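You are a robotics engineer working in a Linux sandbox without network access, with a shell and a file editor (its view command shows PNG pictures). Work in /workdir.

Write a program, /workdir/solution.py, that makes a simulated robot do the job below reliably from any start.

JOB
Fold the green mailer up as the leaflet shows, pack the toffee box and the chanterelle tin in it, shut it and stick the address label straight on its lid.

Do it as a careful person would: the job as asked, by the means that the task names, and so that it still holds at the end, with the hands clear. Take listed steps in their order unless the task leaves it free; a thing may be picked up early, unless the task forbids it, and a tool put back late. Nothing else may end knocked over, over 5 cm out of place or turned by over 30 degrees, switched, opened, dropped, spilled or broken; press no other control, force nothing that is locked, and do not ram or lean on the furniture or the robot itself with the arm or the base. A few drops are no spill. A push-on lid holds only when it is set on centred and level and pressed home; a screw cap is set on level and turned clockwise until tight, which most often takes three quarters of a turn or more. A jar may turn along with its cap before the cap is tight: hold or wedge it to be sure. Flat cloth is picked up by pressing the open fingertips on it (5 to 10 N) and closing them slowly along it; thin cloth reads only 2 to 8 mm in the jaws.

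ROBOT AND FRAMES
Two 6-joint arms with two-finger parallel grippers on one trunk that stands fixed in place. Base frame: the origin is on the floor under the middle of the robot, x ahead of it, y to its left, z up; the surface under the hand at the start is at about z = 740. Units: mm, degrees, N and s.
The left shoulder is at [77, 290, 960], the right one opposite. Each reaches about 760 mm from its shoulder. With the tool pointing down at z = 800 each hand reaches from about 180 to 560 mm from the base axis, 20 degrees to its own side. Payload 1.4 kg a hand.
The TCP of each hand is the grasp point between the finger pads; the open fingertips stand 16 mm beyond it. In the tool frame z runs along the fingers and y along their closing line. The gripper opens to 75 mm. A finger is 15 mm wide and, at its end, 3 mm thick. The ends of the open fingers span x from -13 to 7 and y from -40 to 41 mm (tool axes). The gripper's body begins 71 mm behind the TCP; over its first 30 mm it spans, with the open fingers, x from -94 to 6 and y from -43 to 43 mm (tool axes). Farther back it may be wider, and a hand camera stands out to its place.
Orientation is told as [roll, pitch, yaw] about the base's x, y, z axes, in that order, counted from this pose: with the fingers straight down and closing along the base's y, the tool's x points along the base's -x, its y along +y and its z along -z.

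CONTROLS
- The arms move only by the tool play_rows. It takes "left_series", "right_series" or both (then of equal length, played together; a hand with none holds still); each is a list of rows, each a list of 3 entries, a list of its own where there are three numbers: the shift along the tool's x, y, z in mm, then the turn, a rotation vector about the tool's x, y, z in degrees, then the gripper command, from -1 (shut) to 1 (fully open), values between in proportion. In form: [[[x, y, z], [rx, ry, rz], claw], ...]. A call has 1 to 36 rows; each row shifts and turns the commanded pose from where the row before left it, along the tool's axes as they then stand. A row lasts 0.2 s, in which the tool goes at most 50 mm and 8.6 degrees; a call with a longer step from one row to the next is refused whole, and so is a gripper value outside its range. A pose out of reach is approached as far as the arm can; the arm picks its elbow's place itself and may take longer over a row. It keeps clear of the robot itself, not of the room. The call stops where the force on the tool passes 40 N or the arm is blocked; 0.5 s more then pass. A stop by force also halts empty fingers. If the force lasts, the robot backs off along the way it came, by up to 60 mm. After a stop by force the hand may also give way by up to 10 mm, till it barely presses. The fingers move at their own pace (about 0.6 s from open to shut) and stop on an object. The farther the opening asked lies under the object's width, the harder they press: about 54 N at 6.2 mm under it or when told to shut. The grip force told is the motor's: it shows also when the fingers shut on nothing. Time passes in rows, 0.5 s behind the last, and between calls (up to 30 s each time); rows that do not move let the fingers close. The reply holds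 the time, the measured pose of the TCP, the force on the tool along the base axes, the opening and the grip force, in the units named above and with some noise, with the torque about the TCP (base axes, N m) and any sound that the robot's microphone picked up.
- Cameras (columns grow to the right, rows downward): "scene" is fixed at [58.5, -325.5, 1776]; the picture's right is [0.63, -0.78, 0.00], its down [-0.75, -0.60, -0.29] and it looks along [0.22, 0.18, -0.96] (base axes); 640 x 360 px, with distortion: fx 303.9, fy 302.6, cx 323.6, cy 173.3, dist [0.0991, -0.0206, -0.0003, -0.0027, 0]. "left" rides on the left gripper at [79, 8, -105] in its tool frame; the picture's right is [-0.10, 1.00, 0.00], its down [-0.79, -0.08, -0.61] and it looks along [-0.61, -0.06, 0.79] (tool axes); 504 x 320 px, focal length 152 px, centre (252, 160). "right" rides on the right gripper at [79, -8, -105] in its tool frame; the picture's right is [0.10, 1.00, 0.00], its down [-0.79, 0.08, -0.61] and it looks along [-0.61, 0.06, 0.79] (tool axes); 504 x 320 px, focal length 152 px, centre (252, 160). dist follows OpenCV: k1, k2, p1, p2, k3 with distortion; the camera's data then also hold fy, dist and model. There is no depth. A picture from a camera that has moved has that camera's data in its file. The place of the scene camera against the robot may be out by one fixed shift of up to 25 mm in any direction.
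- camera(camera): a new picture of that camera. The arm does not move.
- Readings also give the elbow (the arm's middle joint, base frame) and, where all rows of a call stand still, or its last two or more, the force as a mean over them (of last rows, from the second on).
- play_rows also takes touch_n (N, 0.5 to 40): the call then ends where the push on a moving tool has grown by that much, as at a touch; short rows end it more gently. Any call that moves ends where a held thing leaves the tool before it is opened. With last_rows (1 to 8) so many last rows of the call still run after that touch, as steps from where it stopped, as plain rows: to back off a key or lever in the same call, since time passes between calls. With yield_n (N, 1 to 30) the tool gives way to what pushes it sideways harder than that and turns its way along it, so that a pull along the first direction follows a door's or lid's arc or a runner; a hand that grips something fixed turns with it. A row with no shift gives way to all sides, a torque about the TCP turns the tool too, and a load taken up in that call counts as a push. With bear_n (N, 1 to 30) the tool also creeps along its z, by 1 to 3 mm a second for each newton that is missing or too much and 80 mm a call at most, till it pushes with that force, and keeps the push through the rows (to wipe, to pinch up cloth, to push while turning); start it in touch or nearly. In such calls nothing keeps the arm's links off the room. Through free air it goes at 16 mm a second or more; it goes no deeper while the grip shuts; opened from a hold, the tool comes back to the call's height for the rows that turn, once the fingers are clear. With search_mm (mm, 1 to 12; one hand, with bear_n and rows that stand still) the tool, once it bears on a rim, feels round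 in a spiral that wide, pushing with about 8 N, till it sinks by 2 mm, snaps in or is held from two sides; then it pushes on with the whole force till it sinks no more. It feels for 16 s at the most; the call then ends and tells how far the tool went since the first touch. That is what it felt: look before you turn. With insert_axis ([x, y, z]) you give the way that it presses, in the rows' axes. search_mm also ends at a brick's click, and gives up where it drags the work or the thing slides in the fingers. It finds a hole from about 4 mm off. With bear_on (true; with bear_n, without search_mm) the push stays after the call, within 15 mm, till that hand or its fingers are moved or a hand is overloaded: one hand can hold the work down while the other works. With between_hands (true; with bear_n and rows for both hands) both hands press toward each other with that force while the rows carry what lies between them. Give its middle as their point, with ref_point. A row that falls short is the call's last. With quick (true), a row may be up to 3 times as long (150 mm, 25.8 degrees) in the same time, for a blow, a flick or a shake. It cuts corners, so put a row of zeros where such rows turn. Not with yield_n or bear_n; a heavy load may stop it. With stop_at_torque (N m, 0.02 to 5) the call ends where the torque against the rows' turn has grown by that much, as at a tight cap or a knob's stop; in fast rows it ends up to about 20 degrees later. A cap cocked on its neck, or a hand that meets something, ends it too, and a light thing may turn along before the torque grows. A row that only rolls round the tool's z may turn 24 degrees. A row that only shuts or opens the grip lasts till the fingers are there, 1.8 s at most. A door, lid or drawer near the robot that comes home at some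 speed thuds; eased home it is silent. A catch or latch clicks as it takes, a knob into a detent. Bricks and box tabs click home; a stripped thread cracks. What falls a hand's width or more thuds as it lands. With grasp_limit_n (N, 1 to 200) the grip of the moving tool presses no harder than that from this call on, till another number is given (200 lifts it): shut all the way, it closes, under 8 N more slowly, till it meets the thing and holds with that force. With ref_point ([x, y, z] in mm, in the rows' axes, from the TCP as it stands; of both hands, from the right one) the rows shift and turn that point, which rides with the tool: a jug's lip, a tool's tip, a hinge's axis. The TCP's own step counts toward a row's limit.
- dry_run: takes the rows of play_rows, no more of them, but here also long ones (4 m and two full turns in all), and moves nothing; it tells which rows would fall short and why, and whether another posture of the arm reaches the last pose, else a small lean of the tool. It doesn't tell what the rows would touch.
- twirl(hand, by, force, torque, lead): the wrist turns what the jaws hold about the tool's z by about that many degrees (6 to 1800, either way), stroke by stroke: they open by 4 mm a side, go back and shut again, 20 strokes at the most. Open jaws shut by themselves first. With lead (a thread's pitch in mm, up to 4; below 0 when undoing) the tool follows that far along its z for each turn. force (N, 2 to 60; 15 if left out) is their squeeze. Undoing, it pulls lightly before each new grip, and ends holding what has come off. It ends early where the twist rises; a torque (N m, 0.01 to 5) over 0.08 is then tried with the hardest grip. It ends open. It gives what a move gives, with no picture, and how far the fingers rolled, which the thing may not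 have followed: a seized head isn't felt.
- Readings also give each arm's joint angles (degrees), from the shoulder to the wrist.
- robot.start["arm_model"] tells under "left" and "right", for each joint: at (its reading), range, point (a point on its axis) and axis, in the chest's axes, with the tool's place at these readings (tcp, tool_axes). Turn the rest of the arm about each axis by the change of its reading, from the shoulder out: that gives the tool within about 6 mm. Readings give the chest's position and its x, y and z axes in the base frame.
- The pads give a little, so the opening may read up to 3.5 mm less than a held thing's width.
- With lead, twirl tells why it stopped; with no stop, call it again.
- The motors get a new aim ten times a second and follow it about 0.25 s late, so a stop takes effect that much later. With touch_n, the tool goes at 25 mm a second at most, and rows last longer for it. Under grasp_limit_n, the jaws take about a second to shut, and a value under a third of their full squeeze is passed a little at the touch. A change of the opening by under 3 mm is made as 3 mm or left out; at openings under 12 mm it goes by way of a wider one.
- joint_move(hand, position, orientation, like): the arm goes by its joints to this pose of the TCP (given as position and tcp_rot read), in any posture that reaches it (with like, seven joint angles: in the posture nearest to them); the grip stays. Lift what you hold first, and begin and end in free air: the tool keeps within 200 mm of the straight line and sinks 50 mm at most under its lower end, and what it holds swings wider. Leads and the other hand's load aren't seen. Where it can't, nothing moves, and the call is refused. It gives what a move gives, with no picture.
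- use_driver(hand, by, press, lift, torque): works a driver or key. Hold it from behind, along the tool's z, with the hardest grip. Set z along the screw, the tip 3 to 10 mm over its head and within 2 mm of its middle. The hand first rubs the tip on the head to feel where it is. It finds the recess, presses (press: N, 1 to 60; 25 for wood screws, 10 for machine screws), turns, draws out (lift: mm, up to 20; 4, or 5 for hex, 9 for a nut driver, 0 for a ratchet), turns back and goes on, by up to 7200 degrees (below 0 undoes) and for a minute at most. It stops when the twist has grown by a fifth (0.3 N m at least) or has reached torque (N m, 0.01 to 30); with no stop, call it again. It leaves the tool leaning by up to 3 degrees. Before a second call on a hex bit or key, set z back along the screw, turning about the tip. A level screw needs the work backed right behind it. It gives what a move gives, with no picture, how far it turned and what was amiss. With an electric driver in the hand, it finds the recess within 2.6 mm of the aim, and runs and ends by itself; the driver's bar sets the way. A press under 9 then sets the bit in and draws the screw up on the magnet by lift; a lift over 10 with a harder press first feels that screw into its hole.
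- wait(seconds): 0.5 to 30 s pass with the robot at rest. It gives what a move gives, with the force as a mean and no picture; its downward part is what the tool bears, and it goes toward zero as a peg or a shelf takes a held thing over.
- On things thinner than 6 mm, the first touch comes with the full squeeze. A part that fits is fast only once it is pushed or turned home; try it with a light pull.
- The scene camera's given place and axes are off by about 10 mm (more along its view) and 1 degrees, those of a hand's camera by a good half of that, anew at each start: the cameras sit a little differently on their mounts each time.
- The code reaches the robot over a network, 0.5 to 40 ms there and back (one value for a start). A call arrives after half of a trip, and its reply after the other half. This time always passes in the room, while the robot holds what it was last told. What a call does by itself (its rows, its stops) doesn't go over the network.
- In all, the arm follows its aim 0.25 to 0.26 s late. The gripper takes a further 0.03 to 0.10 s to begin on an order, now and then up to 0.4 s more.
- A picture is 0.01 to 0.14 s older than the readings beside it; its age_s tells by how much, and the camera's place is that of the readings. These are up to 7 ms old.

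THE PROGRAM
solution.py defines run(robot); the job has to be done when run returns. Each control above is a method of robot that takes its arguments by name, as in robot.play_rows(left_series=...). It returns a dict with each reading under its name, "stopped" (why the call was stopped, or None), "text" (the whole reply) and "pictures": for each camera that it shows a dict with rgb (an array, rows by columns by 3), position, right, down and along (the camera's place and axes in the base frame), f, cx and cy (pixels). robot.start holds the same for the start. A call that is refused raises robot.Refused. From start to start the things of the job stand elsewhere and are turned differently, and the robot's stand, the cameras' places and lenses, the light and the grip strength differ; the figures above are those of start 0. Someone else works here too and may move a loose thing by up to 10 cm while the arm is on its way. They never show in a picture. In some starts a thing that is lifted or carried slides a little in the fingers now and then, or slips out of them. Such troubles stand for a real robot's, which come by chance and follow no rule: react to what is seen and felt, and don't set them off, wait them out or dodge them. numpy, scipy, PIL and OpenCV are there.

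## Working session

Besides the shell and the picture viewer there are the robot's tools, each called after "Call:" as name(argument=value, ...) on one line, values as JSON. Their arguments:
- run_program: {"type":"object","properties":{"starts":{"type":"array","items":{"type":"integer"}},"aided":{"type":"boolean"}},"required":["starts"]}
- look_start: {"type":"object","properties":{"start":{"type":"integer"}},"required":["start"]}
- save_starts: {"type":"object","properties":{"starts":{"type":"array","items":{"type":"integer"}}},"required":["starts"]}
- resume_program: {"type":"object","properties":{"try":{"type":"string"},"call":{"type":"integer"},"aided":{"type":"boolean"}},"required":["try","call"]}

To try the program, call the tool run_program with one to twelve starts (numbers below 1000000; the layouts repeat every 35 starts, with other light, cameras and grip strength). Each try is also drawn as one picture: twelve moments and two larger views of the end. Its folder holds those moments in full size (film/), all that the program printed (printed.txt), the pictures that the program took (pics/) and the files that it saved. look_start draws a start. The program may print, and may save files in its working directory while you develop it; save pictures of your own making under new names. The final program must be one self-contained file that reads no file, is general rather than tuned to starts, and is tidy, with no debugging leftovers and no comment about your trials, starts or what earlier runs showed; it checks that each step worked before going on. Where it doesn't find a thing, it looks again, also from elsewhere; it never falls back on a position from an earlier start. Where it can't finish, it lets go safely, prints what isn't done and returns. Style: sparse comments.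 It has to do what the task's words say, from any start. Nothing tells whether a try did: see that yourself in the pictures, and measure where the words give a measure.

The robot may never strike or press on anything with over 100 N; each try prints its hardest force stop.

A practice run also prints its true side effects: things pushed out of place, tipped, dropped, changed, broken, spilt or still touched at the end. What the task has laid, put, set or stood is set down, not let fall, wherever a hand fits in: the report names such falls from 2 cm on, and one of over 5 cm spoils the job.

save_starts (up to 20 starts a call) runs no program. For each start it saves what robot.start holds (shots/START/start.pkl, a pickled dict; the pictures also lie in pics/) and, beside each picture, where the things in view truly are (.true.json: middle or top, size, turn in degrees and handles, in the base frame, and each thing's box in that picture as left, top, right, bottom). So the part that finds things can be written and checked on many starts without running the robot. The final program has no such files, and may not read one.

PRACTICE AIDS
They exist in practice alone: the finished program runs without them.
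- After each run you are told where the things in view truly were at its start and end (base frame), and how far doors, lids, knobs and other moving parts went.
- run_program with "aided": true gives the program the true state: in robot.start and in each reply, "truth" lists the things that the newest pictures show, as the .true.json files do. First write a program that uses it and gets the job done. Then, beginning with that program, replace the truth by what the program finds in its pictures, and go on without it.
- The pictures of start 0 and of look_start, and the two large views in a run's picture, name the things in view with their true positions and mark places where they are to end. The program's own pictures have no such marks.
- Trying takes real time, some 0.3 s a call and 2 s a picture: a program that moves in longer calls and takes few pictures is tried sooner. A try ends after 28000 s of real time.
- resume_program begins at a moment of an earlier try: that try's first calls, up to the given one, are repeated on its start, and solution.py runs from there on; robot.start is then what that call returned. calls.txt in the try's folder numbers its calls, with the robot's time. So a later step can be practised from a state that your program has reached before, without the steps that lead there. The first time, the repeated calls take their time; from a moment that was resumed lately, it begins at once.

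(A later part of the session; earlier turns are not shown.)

```bash
cd /workdir; ls; ls dev; wc -l dev/*.py
```

```text
dev
pics
runs
shots
solution.py
start0
geo.py
kin.py
lib.py
s2.py
s3.py
s4.py
s5.py
s6.py
st.py
view.py
vis.py
   67 dev/geo.py
   28 dev/kin.py
  125 dev/lib.py
   39 dev/s2.py
   34 dev/s3.py
   30 dev/s4.py
   69 dev/s5.py
   51 dev/s6.py
   60 dev/st.py
   18 dev/view.py
   67 dev/vis.py
  588 total
```

```bash
cd /workdir; cat dev/kin.py dev/lib.py dev/st.py
```

```text
import numpy as np
from scipy.spatial.transform import Rotation as Rot
def _rod(a,t):
    K=np.array([[0,-a[2],a[1]],[a[2],0,-a[0]],[-a[1],a[0],0]]); return np.eye(3)+np.sin(t)*K+(1-np.cos(t))*K@K
class Kin:
    def __init__(s,start,h):
        m=start['arm_model'][h]; c=np.array(start['chest position']); idx=[0,1,3,4,5,6]
        s.q0=np.radians(np.array(m['at'])[idx]); s.lim=np.radians(np.array(m['range'])[idx])
        s.P=np.array(m['point'])[idx]+c; s.A=np.array(m['axis'])[idx]; s.A/=np.linalg.norm(s.A,axis=1)[:,None]
        s.p=np.array(m['tcp'])+c; s.R=Rot.from_matrix(np.array(m['tool_axes']).T).as_matrix()
    def fk(s,q,full=False):
        R=np.eye(3);t=np.zeros(3);P=[];A=[]
        for i in range(6):
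            P.append(R@s.P[i]+t);A.append(R@s.A[i])
            Ri=_rod(s.A[i],q[i]-s.q0[i]); t=R@(s.P[i]-Ri@s.P[i])+t; R=R@Ri
        p=R@s.p+t
        return (p,R@s.R,np.array(P),np.array(A)) if full else (p,R@s.R)
    def ik(s,p,R,q=None):
        q=s.q0.copy() if q is None else q.copy()
        for _ in range(60):
            pp,RR,P,A=s.fk(q,True)
            e=np.r_[(p-pp)/200,Rot.from_matrix(R@RR.T).as_rotvec()]
            if np.linalg.norm(e)<1e-4: break
            J=np.r_[np.cross(A,pp-P).T/200,A.T]
            dq=np.linalg.solve(J.T@J+1e-3*np.eye(6),J.T@e); q=q+dq*min(1,0.4/np.abs(dq).max())
        ok=np.linalg.norm(e)<2e-3
        mg=np.degrees(np.minimum(q-s.lim[:,0],s.lim[:,1]-q))
        return q,(mg.min() if ok else -999),int(mg.argmin())+1
import numpy as np, pickle, os, time
from scipy.spatial.transform import Rotation as Rot, Slerp
np.set_printoptions(precision=1,suppress=True,linewidth=160)
R0=np.diag([-1.,1,-1])
def rpy(r): return Rot.from_euler('xyz',r,degrees=True).as_matrix()@R0
def to_rpy(R): return Rot.from_matrix(R@R0).as_euler('xyz',degrees=True)
def rot(axis,deg):
    a=np.array(axis,float); return Rot.from_rotvec(a/np.linalg.norm(a)*deg,degrees=True).as_matrix()
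def V(*a): return np.array(a,float)
exec(open('/workdir/dev/kin.py').read())
class Dev:
    def __init__(s,robot,res=None):
        s.r=robot; s.last=robot.start; s.log=[]; s.marks={}
        s.cmd={h:s.meas(h) for h in ('left','right')}
        s.g={h:s.last[h+'_finger_gap']/37.5-1 for h in ('left','right')}
        s.g={h:float(np.clip(v,-1,1)) for h,v in s.g.items()}
        s.n=0
        st=robot.start if 'arm_model' in robot.start else pickle.load(open('/workdir/shots/28/start.pkl','rb'))
        s.kin={h:Kin(st,h) for h in ('left','right')}
        if res:
            import glob
            s.marks=pickle.load(open(glob.glob(f'/workdir/runs/{res[0]:03d}_*/marks.pk')[0],'rb'))
            s.n,s.cmd,s.g=s.marks[res[1]]; s.cmd=dict(s.cmd); s.g=dict(s.g)
    def mark(s,name):
        s.marks[name]=(s.n,dict(s.cmd),dict(s.g)); pickle.dump(s.marks,open('marks.pk','wb')); print('MARK',name,s.n)
    def wait(s,t):
        s.last=s.r.wait(seconds=t); s.n+=1
        for l in s.last['text'].split('\n'):
            if not l.startswith(('clock','left','right','chest','stops so far')): print('  w>',l[:200])
    def meas(s,h): return np.array(s.last[h+'_position']),rpy(s.last[h+'_tcp_rot'])
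    def F(s,h): return np.array(s.last[h+'_contact_force'])
    def rows(s,h,path,start=None):
        p,R=start or s.cmd[h]; out=[]
        for q,Q,g in path:
            out.append([[float(v) for v in R.T@(q-p)],[float(v) for v in Rot.from_matrix(R.T@Q).as_rotvec(degrees=True)],float(g)])
            p,R=q,Q
        return out
    def line(s,h,p,R=None,g=None,step=30,ang=7,n=None,start=None):
        p0,Ra=start or s.cmd[h]; p=np.array(p,float); R=Ra if R is None else R; g=s.g[h] if g is None else g
        rv=Rot.from_matrix(Ra.T@R).as_rotvec(degrees=True)
        n=n or int(max(np.linalg.norm(p-p0)/step,np.linalg.norm(rv)/ang))+1
        return [(p0+(p-p0)*i/n,Ra@Rot.from_rotvec(rv*i/n,degrees=True).as_matrix(),g) for i in range(1,n+1)]
    def play(s,paths,**kw):
        n=max(len(p) for p in paths.values())
        paths={h:p+[p[-1]]*(n-len(p)) for h,p in paths.items()}
        for i in range(0,n,36):
            r=s.r.play_rows(**{h+'_series':s.rows(h,p[i:i+36]) for h,p in paths.items()},**kw); s.n+=1
            s.last=r; s.log.append({k:v for k,v in r.items() if k not in('pictures','truth','text')})
            for h,p in paths.items():
                e=p[i:i+36][-1]; s.cmd[h]=e[:2]; s.g[h]=e[2]
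            s.log[-1]['cmd']=dict(s.cmd); pickle.dump(s.log,open('log.pk','wb'))
            extra=[l for l in r['text'].split('\n') if not l.startswith(('clock','left_','right_','chest','left joints','right joints','stops so far'))]
            if extra: print('  >',s.n,[e[:200] for e in extra])
            if r['stopped'] or any('short' in e for e in extra):
                for h in s.cmd:
                    if h in paths or r['stopped']: s.cmd[h]=s.meas(h)
                if not r['stopped'] and not getattr(s,'lax',0): raise RuntimeError('short')
                break
        return r
    def go(s,h,p,R=None,g=None,step=30,ang=7,n=None,**kw):
        return s.play({h:s.line(h,p,R,g,step,ang,n)},**kw)
    def q(s,h): return np.radians(np.array(s.last[h+'_joint angles'])[[0,1,3,4,5,6]])
    def jpath(s,h,p,R,g=None):
        k=s.kin[h];g=s.g[h] if g is None else g;p=np.array(p,float)
        q0,_,_=k.ik(*s.cmd[h],s.q(h));q1,m,j=k.ik(p,R)
        if m<1: print('  unreachable',h,p,to_rpy(R),m,j)
        n=2
        while True:
            P=[k.fk(q0+(q1-q0)*i/n) for i in range(n+1)]
            if all(np.linalg.norm(a[0]-b[0])<35 and Rot.from_matrix(a[1].T@b[1]).magnitude()<0.13 for a,b in zip(P,P[1:])): break
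            n+=1+n//5
        return [(a,b,g) for a,b in P[1:-1]]+[(p,R,g)]
    def jgo(s,h,p,R,g=None): return s.play({h:s.jpath(h,p,R,g)})
    def show(s,h,tag=''):
        p,R=s.meas(h)
        print(f'[{s.n}]',tag,h[0],'err',p-s.cmd[h][0],Rot.from_matrix(R@s.cmd[h][1].T).as_rotvec(degrees=True),'F',s.F(h),'gap',s.last[h+'_finger_gap'],s.ang())
    def pic(s,c,name=None):
        r=s.r.camera(camera=c); s.n+=1; p=r['pictures'][c]; s.last={**s.last,'truth':r.get('truth',[])}
        s.truth={t['name'].replace('green mailer ',''):t for t in r.get('truth',[])}
        if name:
            pickle.dump(dict(pic=p,read={k:v for k,v in s.last.items() if k not in('pictures','truth')},truth=s.truth),open(f'{name}_{c}.pkl','wb'))
        return p
    def angles(s,t=None): print('   ',s.ang(t))
    def ang(s,t=None):
        t=t or {t['name'].replace('green mailer ',''):t for t in s.last.get('truth',[])}
        m=t.get('green mailer',{})
        ab=lambda k:''.join(w[0] for w in k.split())
        return (f"M{[int(v) for v in m['centre']]} {m['yaw']:.0f} t{m['tilt']} " if m else '')+' '.join(f"{ab(k)}={v['now']:.0f}" for k,v in sorted(t.items()) if 'now' in v and abs(v['now'])>0.5)
def tcp(R,pt,at): return np.array(at,float)-R@np.array(pt,float)
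class Frame:
    def __init__(s,c,yaw): s.c=V(c[0],c[1],740); s.R=rot([0,0,1],yaw+90)
    def P(s,*a): return s.c+s.R@V(*a)
    def O(s,r): return s.R@rpy(r)
def land(d,h,press=4,depth=30,verbose=False):
    p=d.cmd[h][0].copy()
    for i in range(int(depth/3)):
        p=p-[0,0,3]; d.play({h:d.line(h,p,n=1)})
        lag=d.meas(h)[0][2]-p[2]
        if verbose: d.show(h,'land')
        if lag>press: break
    return d.meas(h)[0][2]
def T(d): return {''.join(w[0] for w in t['name'].replace('green mailer ','').split()):t.get('now') for t in d.last.get('truth',[])}
def MF(d):
    m=[t for t in d.last['truth'] if t['name']=='green mailer'][0]; return Frame(m['centre'],m['yaw'])
def still(d,h,n=2): return d.play({h:[(*d.cmd[h],d.g[h])]*n})
STIFF=np.array([400,360,300,14,14,11.])
TIP=V(1.5,0,16)
def W(d,h,at,R,F=(0,0,0),g=-1,pt=TIP):
    p=np.array(at,float)-R@pt; F=np.array(F,float)
    if F.any():
        k=d.kin[h]; q,m,j=k.ik(p,R,d.q(h)); p0,R0_,P,A=k.fk(q,True)
        p1,R1=k.fk(q+np.cross(A,(at-P)/1000)@F/STIFF); p,R=p+p1-p0,R1@R0_.T@R
    return p,R,g
def chain(d,h,ws,step=30,ang=7):
    out=[];s=d.cmd[h]
    for w in ws: out+=d.line(h,*w,step=step,ang=ang,start=s); s=w[:2]
    return out
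def mv(d,h,*ws,step=30,ang=7,**kw): return d.play({h:chain(d,h,ws,step,ang)},**kw)
def tipM(d,h,M,pt=TIP):
    p,R=d.meas(h); return M.R.T@(p+R@pt-M.c)
def st(d,h,M,tag=''):
    p,R=d.meas(h); z=M.R.T@R[:,2]
    print(f'[{d.n}]',tag,h[0],'tip',tipM(d,h,M),'lean',np.degrees([np.arctan2(z[0],-z[2]),np.arctan2(z[1],-z[2])]).round(),'F',(M.R.T@d.F(h)).round(),d.ang())
def sind(a): return np.sin(np.radians(a))
def cosd(a): return np.cos(np.radians(a))
exec(open('/workdir/dev/lib.py').read())
Z=V(0,0,1)
OTHER={'left':'right','right':'left'}
def tool(h,e,lean,pitch=0):
    """closing line along e (horizontal), tip leading along e by lean; pitch: tip leading away from the camera side"""
    yaw=np.degrees(np.arctan2(e[1],e[0]))-90; nat=-25 if h=='left' else 25
    yaw=(yaw-nat+90)%180-90+nat
    return rot(np.cross(e,Z),lean)@rpy([0,-pitch,yaw])
class Flap:
    """o: point on the hinge at table level, e: from the free edge toward the hinge"""
    def __init__(s,d,h,o,e,pitch=0): s.d,s.h,s.o,s.e,s.pitch=d,h,o,e,pitch
    def P(s,x,z,lean,N=0,U=0,g=-1): return W(s.d,s.h,s.o+s.e*x+Z*z,tool(s.h,s.e,lean,s.pitch),s.e*N+Z*U,g)
    def A(s,th,r,lean,N=0,off=4): return s.P(-r*cosd(th)-off*sind(th),r*sind(th)-off*cosd(th),lean,N*sind(th),N*cosd(th))
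def up(d,h,dz=60):
    p,R=d.meas(h); return (p+Z*dz,R,d.g[h])
def hold(d,h,at,e,lean,F=22,enter=None):
    f=Flap(d,h,at,e); a=lean if enter is None else enter
    mv(d,h,f.P(0,25,a)); mv(d,h,f.P(0,8,a),f.P(0,3,a,0,-5),f.P(0,3,a,0,-12),f.P(0,3,lean,2,-F),step=8)
    return f
def nudge(d,h,o,e,L,key,N=11,top=27):
    f=Flap(d,h,o,e); a=-12
    for rep in range(5):
        mv(d,h,f.P(-L-18,25,a),f.P(-L-7,4,a),f.P(-L-7,0,a,0,-5),f.P(-L-2,0,a,3,-5),f.P(-L-2,0,a,N,-5),step=12)
        A=lambda th,N=N:f.P(-2-L*cosd(th),L*sind(th)+2,min(a,-2-th),N)
        mv(d,h,*[A(t) for t in range(3,top+1,3)]); print('nudge',key,T(d).get(key),f.e@(d.meas(h)[0]+d.meas(h)[1]@TIP-o))
        if T(d)[key]>15: d.wait(3); mv(d,h,A(18,8),A(9,4),A(4,0),f.P(-L-18,15,a)); return
        mv(d,h,f.P(-L-5,25,a))
def step2(d):
    d.pic('scene'); M=MF(d); v=M.R[:,0]; hf='left' if v[1]<0 else 'right'; hb=OTHER[hf]
    U=-30*np.sign(M.R[0,1])
    d.play({hf:d.jpath(hf,*Flap(d,hf,M.P(-56.5,U,0),v).P(-80,60,-5)),hb:d.jpath(hb,*Flap(d,hb,M.P(5,U,0),-v).P(0,60,45))})
    f=hold(d,hb,M.P(5,U,0),-v,45); M=MF(d)
    nudge(d,hf,M.P(-56.5,U,0),v,61,'fw')
    mv(d,hb,f.P(0,3,45),f.P(0,50,45))
    d.play({hb:chain(d,hb,[Flap(d,hb,M.P(228,U,0),-v).P(-75,60,-5)]),hf:chain(d,hf,[up(d,hf,30),Flap(d,hf,M.P(165,U,0),v).P(0,50,45)])})
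    M=MF(d); f=hold(d,hf,M.P(170,U,0),v,45); M=MF(d); d.pic('scene')
    nudge(d,hb,M.P(228,U,0),-v,52,'tf'); d.pic(hb,'tf')
    mv(d,hf,f.P(0,3,45),f.P(0,40,45)); M=MF(d)
    f=hold(d,hf,M.P(-40,U,0),v,48); M=MF(d); d.mark('back')
    back(d)
def back(d):
    M=MF(d); v=M.R[:,0]; hf='left' if v[1]<0 else 'right'; hb=OTHER[hf];U=-30*np.sign(M.R[0,1])
    b=Flap(d,hb,M.P(56.5,U,0),-v)
    mv(d,hb,b.P(-240,15,35),b.P(-230,2,35),b.P(-214,2,35),step=15); st(d,hb,M,'under')
    for th,r,lean,N in ((15,210,35,1),(30,205,45,1),(45,200,60,1),(60,185,63,1),(75,130,63,2),(85,80,55,3),(95,52,50,5),(120,50,42,5),(135,50,38,5),(148,50,35,5)):
        mv(d,hb,b.A(th,r,lean,N),step=20); st(d,hb,M,th)
    d.pic('scene','roof'); d.wait(8)
    mv(d,hb,b.A(120,50,42,2),b.A(95,50,50),b.A(75,55,55),b.P(-90,50,55),step=20); st(d,hb,M,'off')
    f=Flap(d,hf,M.P(-40,U,0),v); mv(d,hf,f.P(0,3,48),f.P(-10,40,48),f.P(-100,30,35)); d.pic('scene','back'); st(d,hf,M); d.mark('front')
def front(d):
    M=MF(d); v=M.R[:,0]; hf='left' if v[1]<0 else 'right'; hb=OTHER[hf];U=-30*np.sign(M.R[0,1])
    f=Flap(d,hb,M.P(0,U,0),-v)
    g=Flap(d,hb,M.P(0,U,0),-v,35); g2=Flap(d,hb,M.P(0,U,0),-v,20)
    mv(d,hb,g.P(-130,120,30),g.P(-130,245,15),g.P(20,245,0),g.P(20,150,0),g2.P(20,60,0),f.P(15,30,0)); st(d,hb,M)
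    mv(d,hb,f.P(0,8,0),f.P(0,3,0,0,-5),f.P(0,3,0,0,-15),f.P(0,3,36,2,-20),step=8); st(d,hb,M)
    M=MF(d); b=Flap(d,hf,M.P(-56.5,U-25,0),v)
    mv(d,hf,b.P(-78,15,35),b.P(-68,2,35),b.P(-56,2,35),step=15); st(d,hf,M,'under')
    mv(d,hf,*[b.A(t,52,35,4) for t in (20,40,60,80,100,120,135,148)],step=15); st(d,hf,M,'over'); d.pic('scene','over'); d.wait(8)
    mv(d,hf,b.A(120,52,35,2),b.A(95,52,35),b.A(70,55,35),b.P(-70,60,30),step=20); st(d,hf,M,'off')
    mv(d,hb,f.P(0,3,0,0,-10),f.P(0,3,0),f.P(10,100,0),step=10); st(d,hb,M); d.pic('scene','up'); d.pic(hb,'up');d.pic(hf,'up'); d.mark('turn')
```

```bash
cd /workdir; cat dev/geo.py dev/s2.py dev/s3.py
```

```text
exec(open('/workdir/dev/st.py').read())
import cv2
def _P():
    P={'base':(None,None,None,[(-56.5,-93),(56.5,-93),(56.5,93),(-56.5,93)])}
    P['fw']=('base',(-56.5,0),(0,1),[(-56.5,-90),(-117.5,-90),(-117.5,90),(-56.5,90)])
    P['bw']=('base',(56.5,0),(0,-1),[(56.5,-90),(117.5,-90),(117.5,90),(56.5,90)])
    P['l']=('bw',(117.5,0),(0,-1),[(117.5,-82.5),(228,-82.5),(228,82.5),(117.5,82.5)])
    P['tf']=('l',(228,0),(0,-1),[(228,-78),(262,-78),(271,-75.5),(277.5,-69),(280,-60),(280,60),(277.5,69),(271,75.5),(262,78),(228,78)])
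    for n,s in (('l',1),('r',-1)):
        m=lambda L:[(a,s*b) for a,b in L]; ear=[(59,90),(59,140.5),(99.5,140.5),(114.5,115.5),(114.5,90)]
        P[n+'fe']=('fw',(0,s*90),(s,0),m([(-a,b) for a,b in ear])); P[n+'be']=('bw',(0,s*90),(s,0),m(ear))
        P[n+'lw']=('l',(0,s*82.5),(s,0),m([(119.5,82.5),(122.5,96),(129.5,108),(144,122.5),(163,133),(201.5,133),(218.5,82.5)]))
        P[n+'ow']=('base',(0,s*93),(s,0),m([(-57,93),(57,93),(57,154),(-57,154)]))
        P[n+'wt']=(n+'ow',(0,s*154),(s,0),m([(-53.5,154),(53.5,154),(53.5,161),(-53.5,161)]))
        P[n+'iw']=(n+'wt',(0,s*161),(s,0),m([(-53.5,161),(53.5,161),(51.5,220.5),(-51.5,220.5)]))
    return P
PAN=_P()
def poses(a):
    X={'base':(np.eye(3),V(0,0,1.5))}
    for k,(par,o,ax,_) in PAN.items():
        if par:
            R,t=X[par]; r=rot([*ax,0],a.get(k,0)+1e-9); o=V(*o,0); X[k]=(R@r,R@(o-r@o)+t)
    return X
def _seg(a,b,s=4): a,b=V(*a),V(*b); n=int(np.linalg.norm(b-a)/s)+2; return a+(b-a)*np.linspace(0,1,n)[:,None]
def grip(gap=0):
    out={'tip':[],'fing':[],'plate':[],'cyl':[],'cam':[]}
    for z in np.arange(16,-58,-4.):
        x0=np.interp(-z,[-16,-4,15,41,53],[-3.5,-13,-30,-52,-91]); t=np.interp(-z,[-16,0,20,40,57],[2,6,11,19,28])
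        for s in(1,-1):
            for y in (gap/2,gap/2+t): out['tip' if z>5 else 'fing'].append(_seg((x0,s*y,z),(7,s*y,z)))
    for z in (-62,-76,-90):
        c=[(-94,-48,z),(8,-48,z),(8,48,z),(-94,48,z)]
        out['plate']+=[_seg(c[i],c[i-1]) for i in range(4)]
    for z in range(-90,-230,-10): out['cyl'].append(np.array([(-43+30*cosd(t),30*sind(t),z) for t in range(0,360,15)]))
    out['cam']+=[_seg((0,y,-117),(80,y,-117)) for y in(-8,8)]+[V(86+i,j,-114+k)[None] for i in(-14,0,14) for j in(-22,0,22) for k in(-14,0,14)]
    return {k:np.vstack(v) for k,v in out.items()}
_G={}
def cloud(p,R,gap=0):
    g=_G.setdefault(round(gap),None) or _G.__setitem__(round(gap),grip(gap)) or _G[round(gap)]
    return {k:v@R.T+p for k,v in g.items()}
def pdist(Q,poly):
    A=np.array(poly,float);B=np.roll(A,-1,0);E=B-A;D=Q[:,None,:2]-A
    t=np.clip((D*E).sum(2)/(E*E).sum(1),0,1); d=np.linalg.norm(D-t[...,None]*E,axis=2).min(1)
    c=E[:,0]*D[...,1]-E[:,1]*D[...,0]; ins=(c>=0).all(1)|(c<=0).all(1)
    return np.hypot(np.where(ins,0,d),Q[:,2])-1.5
def clear(M,a,p,R,gap=0,skip=(),lim=15):
    C=cloud(M.R.T@(p-M.c),M.R.T@R,gap); X=poses(a); out={}
    for part,Q in C.items():
        if part!='tip' and part!='fing' and Q[:,2].min()<lim: out[part+':table']=round(Q[:,2].min())
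        for k,(Rk,t) in X.items():
            if k in skip and part in('tip','fing'): continue
            dd=pdist((Q-t)@Rk,PAN[k][3]).min()
            if dd<lim: out[part+':'+k]=round(dd)
    return out
def between(a,b,ga=0,gb=0):
    from scipy.spatial import cKDTree
    A=np.vstack(list(cloud(*a[:2],ga).values()));B=np.vstack(list(cloud(*b[:2],gb).values())); return round(cKDTree(A).query(B)[0].min())
_st=pickle.load(open('/workdir/shots/10/start.pkl','rb')); KIN={h:Kin(_st,h) for h in('left','right')}
def chk(M,a,h,at,R,gap=0,skip=(),other=None,tag='',pt=TIP):
    p=M.P(*at)-R@pt; q,m,j=KIN[h].ik(p,R)
    print(tag,h[0],V(*at).round(),'ik',round(m),'J%d'%j,clear(M,a,p,R,gap,skip),'' if other is None else f'hands {between((p,R),other,gap,other[2])}')
    return p,R,gap
def ori(h,pitch,lean,yaw=0):
    """pitch: tip leads away from the robot; lean: tip leads toward the other hand; yaw>0: camera swings outward"""
    s=1 if h=='left' else -1
    z=V(np.tan(np.radians(pitch)),-s*np.tan(np.radians(lean)),-1); z/=np.linalg.norm(z)
    return Rot.align_vectors([z],[V(0,0,-1)])[0].as_matrix()@rpy([0,0,-s*yaw])
exec(open('/workdir/dev/geo.py').read())
def nudge2(d,h,o,e,L,key,N=11,top=27,N2=None):
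    f=Flap(d,h,o,e); a=-12; N2=N if N2 is None else N2
    for rep in range(4):
        mv(d,h,f.P(-L-18,25,a),f.P(-L-7,4,a),f.P(-L-7,0,a,0,-5),f.P(-L-2,0,a,3,-5),f.P(-L-2,0,a,N,-5),step=12)
        A=lambda th,N=None:f.P(-2-L*cosd(th),L*sind(th)+2,min(a,-2-th),np.interp(L*sind(th),[6,30],[N0,N2]) if N is None else N); N0=N
        n=int(L*np.radians(top)/4)
        mv(d,h,*[A(t) for t in np.linspace(0,top,n+1)[1:]]); st(d,h,MF(d),'nudge')
        if T(d)[key]>15: d.wait(3); mv(d,h,A(18,N2*.6),A(9,N2*.3),A(4,0),f.P(-L-18,15,a),step=12); st(d,h,MF(d),'rel'); return
        mv(d,h,f.P(-L-5,25,a))
def step2(d):
    d.pic('scene'); M=MF(d); v=M.R[:,0]; hf='left' if v[1]<0 else 'right'; hb=OTHER[hf]
    U=-30*np.sign(M.R[0,1])
    d.play({hf:d.jpath(hf,*Flap(d,hf,M.P(-56.5,U,0),v).P(-80,60,-5)),hb:d.jpath(hb,*Flap(d,hb,M.P(18,U,0),-v).P(0,60,45))})
    f=hold(d,hb,M.P(18,U,0),-v,45); M=MF(d)
    nudge2(d,hf,M.P(-56.5,U,0),v,61,'fw')
    M=MF(d); b=Flap(d,hf,M.P(-56.5,U,0),v)
    mv(d,hf,b.P(-78,15,35),b.P(-68,2,35),b.P(-56,2,35),step=15); st(d,hf,M,'under')
    mv(d,hf,*[b.A(t,52,35,4) for t in (20,40,60,80,100,120,135,148)],step=15); st(d,hf,M,'over'); d.wait(8)
    mv(d,hf,b.A(120,52,35,2),b.A(95,52,35),b.A(70,55,35),b.P(-50,90,20),step=20); st(d,hf,M,'off')
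    mv(d,hb,f.P(0,3,45),f.P(-10,50,45))
    d.play({hb:chain(d,hb,[Flap(d,hb,M.P(228,U,0),-v).P(-75,60,-5)]),hf:chain(d,hf,[b.P(40,90,15)])})
    d.pic('scene'); d.mark('back'); back(d)
def back(d):
    M=MF(d); v=M.R[:,0]; hf='left' if v[1]<0 else 'right'; hb=OTHER[hf];U=-30*np.sign(M.R[0,1])
    f=hold(d,hf,M.P(170,U,0),v,45); M=MF(d)
    nudge2(d,hb,M.P(228,U,0),-v,52,'tf')
    mv(d,hf,f.P(0,3,45),f.P(0,40,45),f.P(-150,60,15)); M=MF(d)
    f=hold(d,hf,M.P(-12,U,0),v,15); M=MF(d)
    M=MF(d); b=Flap(d,hb,M.P(56.5,U,0),-v)
    mv(d,hb,b.P(-240,15,35),b.P(-230,2,35),b.P(-214,2,35),step=15); st(d,hb,M,'under')
    mv(d,hb,*[b.A(*k) for k in ((15,210,35,1),(30,205,45,1),(45,200,60,1),(60,185,63,1),(72,130,63,2),(78,80,58,3),(85,46,55,5))],step=20); st(d,hb,M); d.mark('over'); over(d)
def over(d):
    M=MF(d); v=M.R[:,0]; hf='left' if v[1]<0 else 'right'; hb=OTHER[hf];U=-30*np.sign(M.R[0,1]); b=Flap(d,hb,M.P(56.5,U,0),-v); f=Flap(d,hf,M.P(-12,U,0),v)
    for th,r,lean,N in ((105,44,50,7),(120,44,48,9),(135,44,45,11),(146,44,45,13),(155,44,45,16),(163,44,45,19)):
        mv(d,hb,b.A(th,r,lean,N),step=20); st(d,hb,M,th)
    d.pic('scene','roof'); d.wait(10); st(d,hb,M)
    mv(d,hb,b.A(140,46,45,6),b.A(120,48,48,3),b.A(95,48,52),b.A(70,48,58),b.P(-90,35,55),step=20); st(d,hb,M,'off')
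    mv(d,hf,f.P(0,3,15),f.P(0,100,15)); d.pic('scene','back'); d.wait(20); st(d,hf,M); d.mark('turn')
exec(open('/workdir/dev/s2.py').read())
SG={'left':1,'right':-1}
def gp(gap): return gap/37.5-1
def PM(d,h,M,at,o,F=(0,0,0),g=-1):
    """at and F in the mailer frame with u toward the hand's own side"""
    m=V(1,SG[h],1); return W(d,h,M.P(*(V(*at)*m)),M.R@ori(h,*o),M.R@(V(*F)*m),g)
def tm(d,h,M,tag=''):
    print(f'[{d.n}]',tag,h[0],'tip',(tipM(d,h,M)*V(1,SG[h],1)).round(),'F',(M.R.T@d.F(h)*V(1,SG[h],1)).round(),'gap',d.last[h+'_finger_gap'],d.ang())
def pinch(d,h,M,v=-61):
    o=(0,40,90)
    d.play({h:d.jpath(h,*PM(d,h,M,(v,80,85),o,g=gp(36)))})
    mv(d,h,PM(d,h,M,(v,45,29),o,g=gp(36)),step=15); mv(d,h,PM(d,h,M,(v,45,29),o)); 
    mv(d,h,PM(d,h,M,(-56.5,45,29),o,(0,0,-5))); tm(d,h,M,'pinch')
def turn(d):
    M=MF(d); h='right'; o='left'
    d.jgo(o,V(330,300,900),rpy([0,-20,-20]))
    mv(d,h,up(d,h,60)); p,R,g=PM(d,h,M,(-61,80,130),(0,40,90),g=gp(36))
    mv(d,h,(V(300,-170,930),rpy([0,-40,10]),-1),(p,R,g))
    pinch(d,h,M)
    ws=[]
    for t in np.linspace(0,1,7)[1:]:
        N=Frame(M.c[:2]*(1-t)+V(430,-50)*t,-180+90*t); ws.append(PM(d,h,N,(-56.5,45,29),(0,40,90),(0,0,-3)))
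    mv(d,h,*ws,step=15,ang=5); mv(d,h,PM(d,h,N,(-56.5,45,29),(0,40,90),(0,0,-8))); d.pic('scene','p2'); tm(d,h,MF(d),'turned'); d.mark('ears')
def ears(d,h):
    for v0,s in((57,-1),(-56.5,1)):
        M=MF(d); o=lambda th:(np.interp(th,[45,120],[15,30]) if s<0 else 30,np.interp(th,[-40,20],[52,45]),0)
        A=lambda th,N=0,r=38:PM(d,h,M,(v0+s*r*sind(th-10),90+r*cosd(th-10),13),o(th),(s*N*cosd(th),-N*sind(th),0))
        t0=int(min(0,T(d).get(h[0]+('be' if s<0 else 'fe'),0)))-22
        d.play({h:d.jpath(h,*PM(d,h,M,(v0-s*(25-t0*.6),175,50),o(t0)))})
        mv(d,h,A(t0-3,0,70),A(t0),step=15); tm(d,h,M,'start')
        mv(d,h,*[A(t,2) for t in np.linspace(t0+15,142,12)],step=15); tm(d,h,M)
        d.wait(6)
        mv(d,h,A(110,1),A(90,0,42),A(70,0,52),PM(d,h,M,(0,150,50),o(90)),step=15); tm(d,h,M,'off')
    d.pic('scene','ears'); d.mark('side'+h)
```

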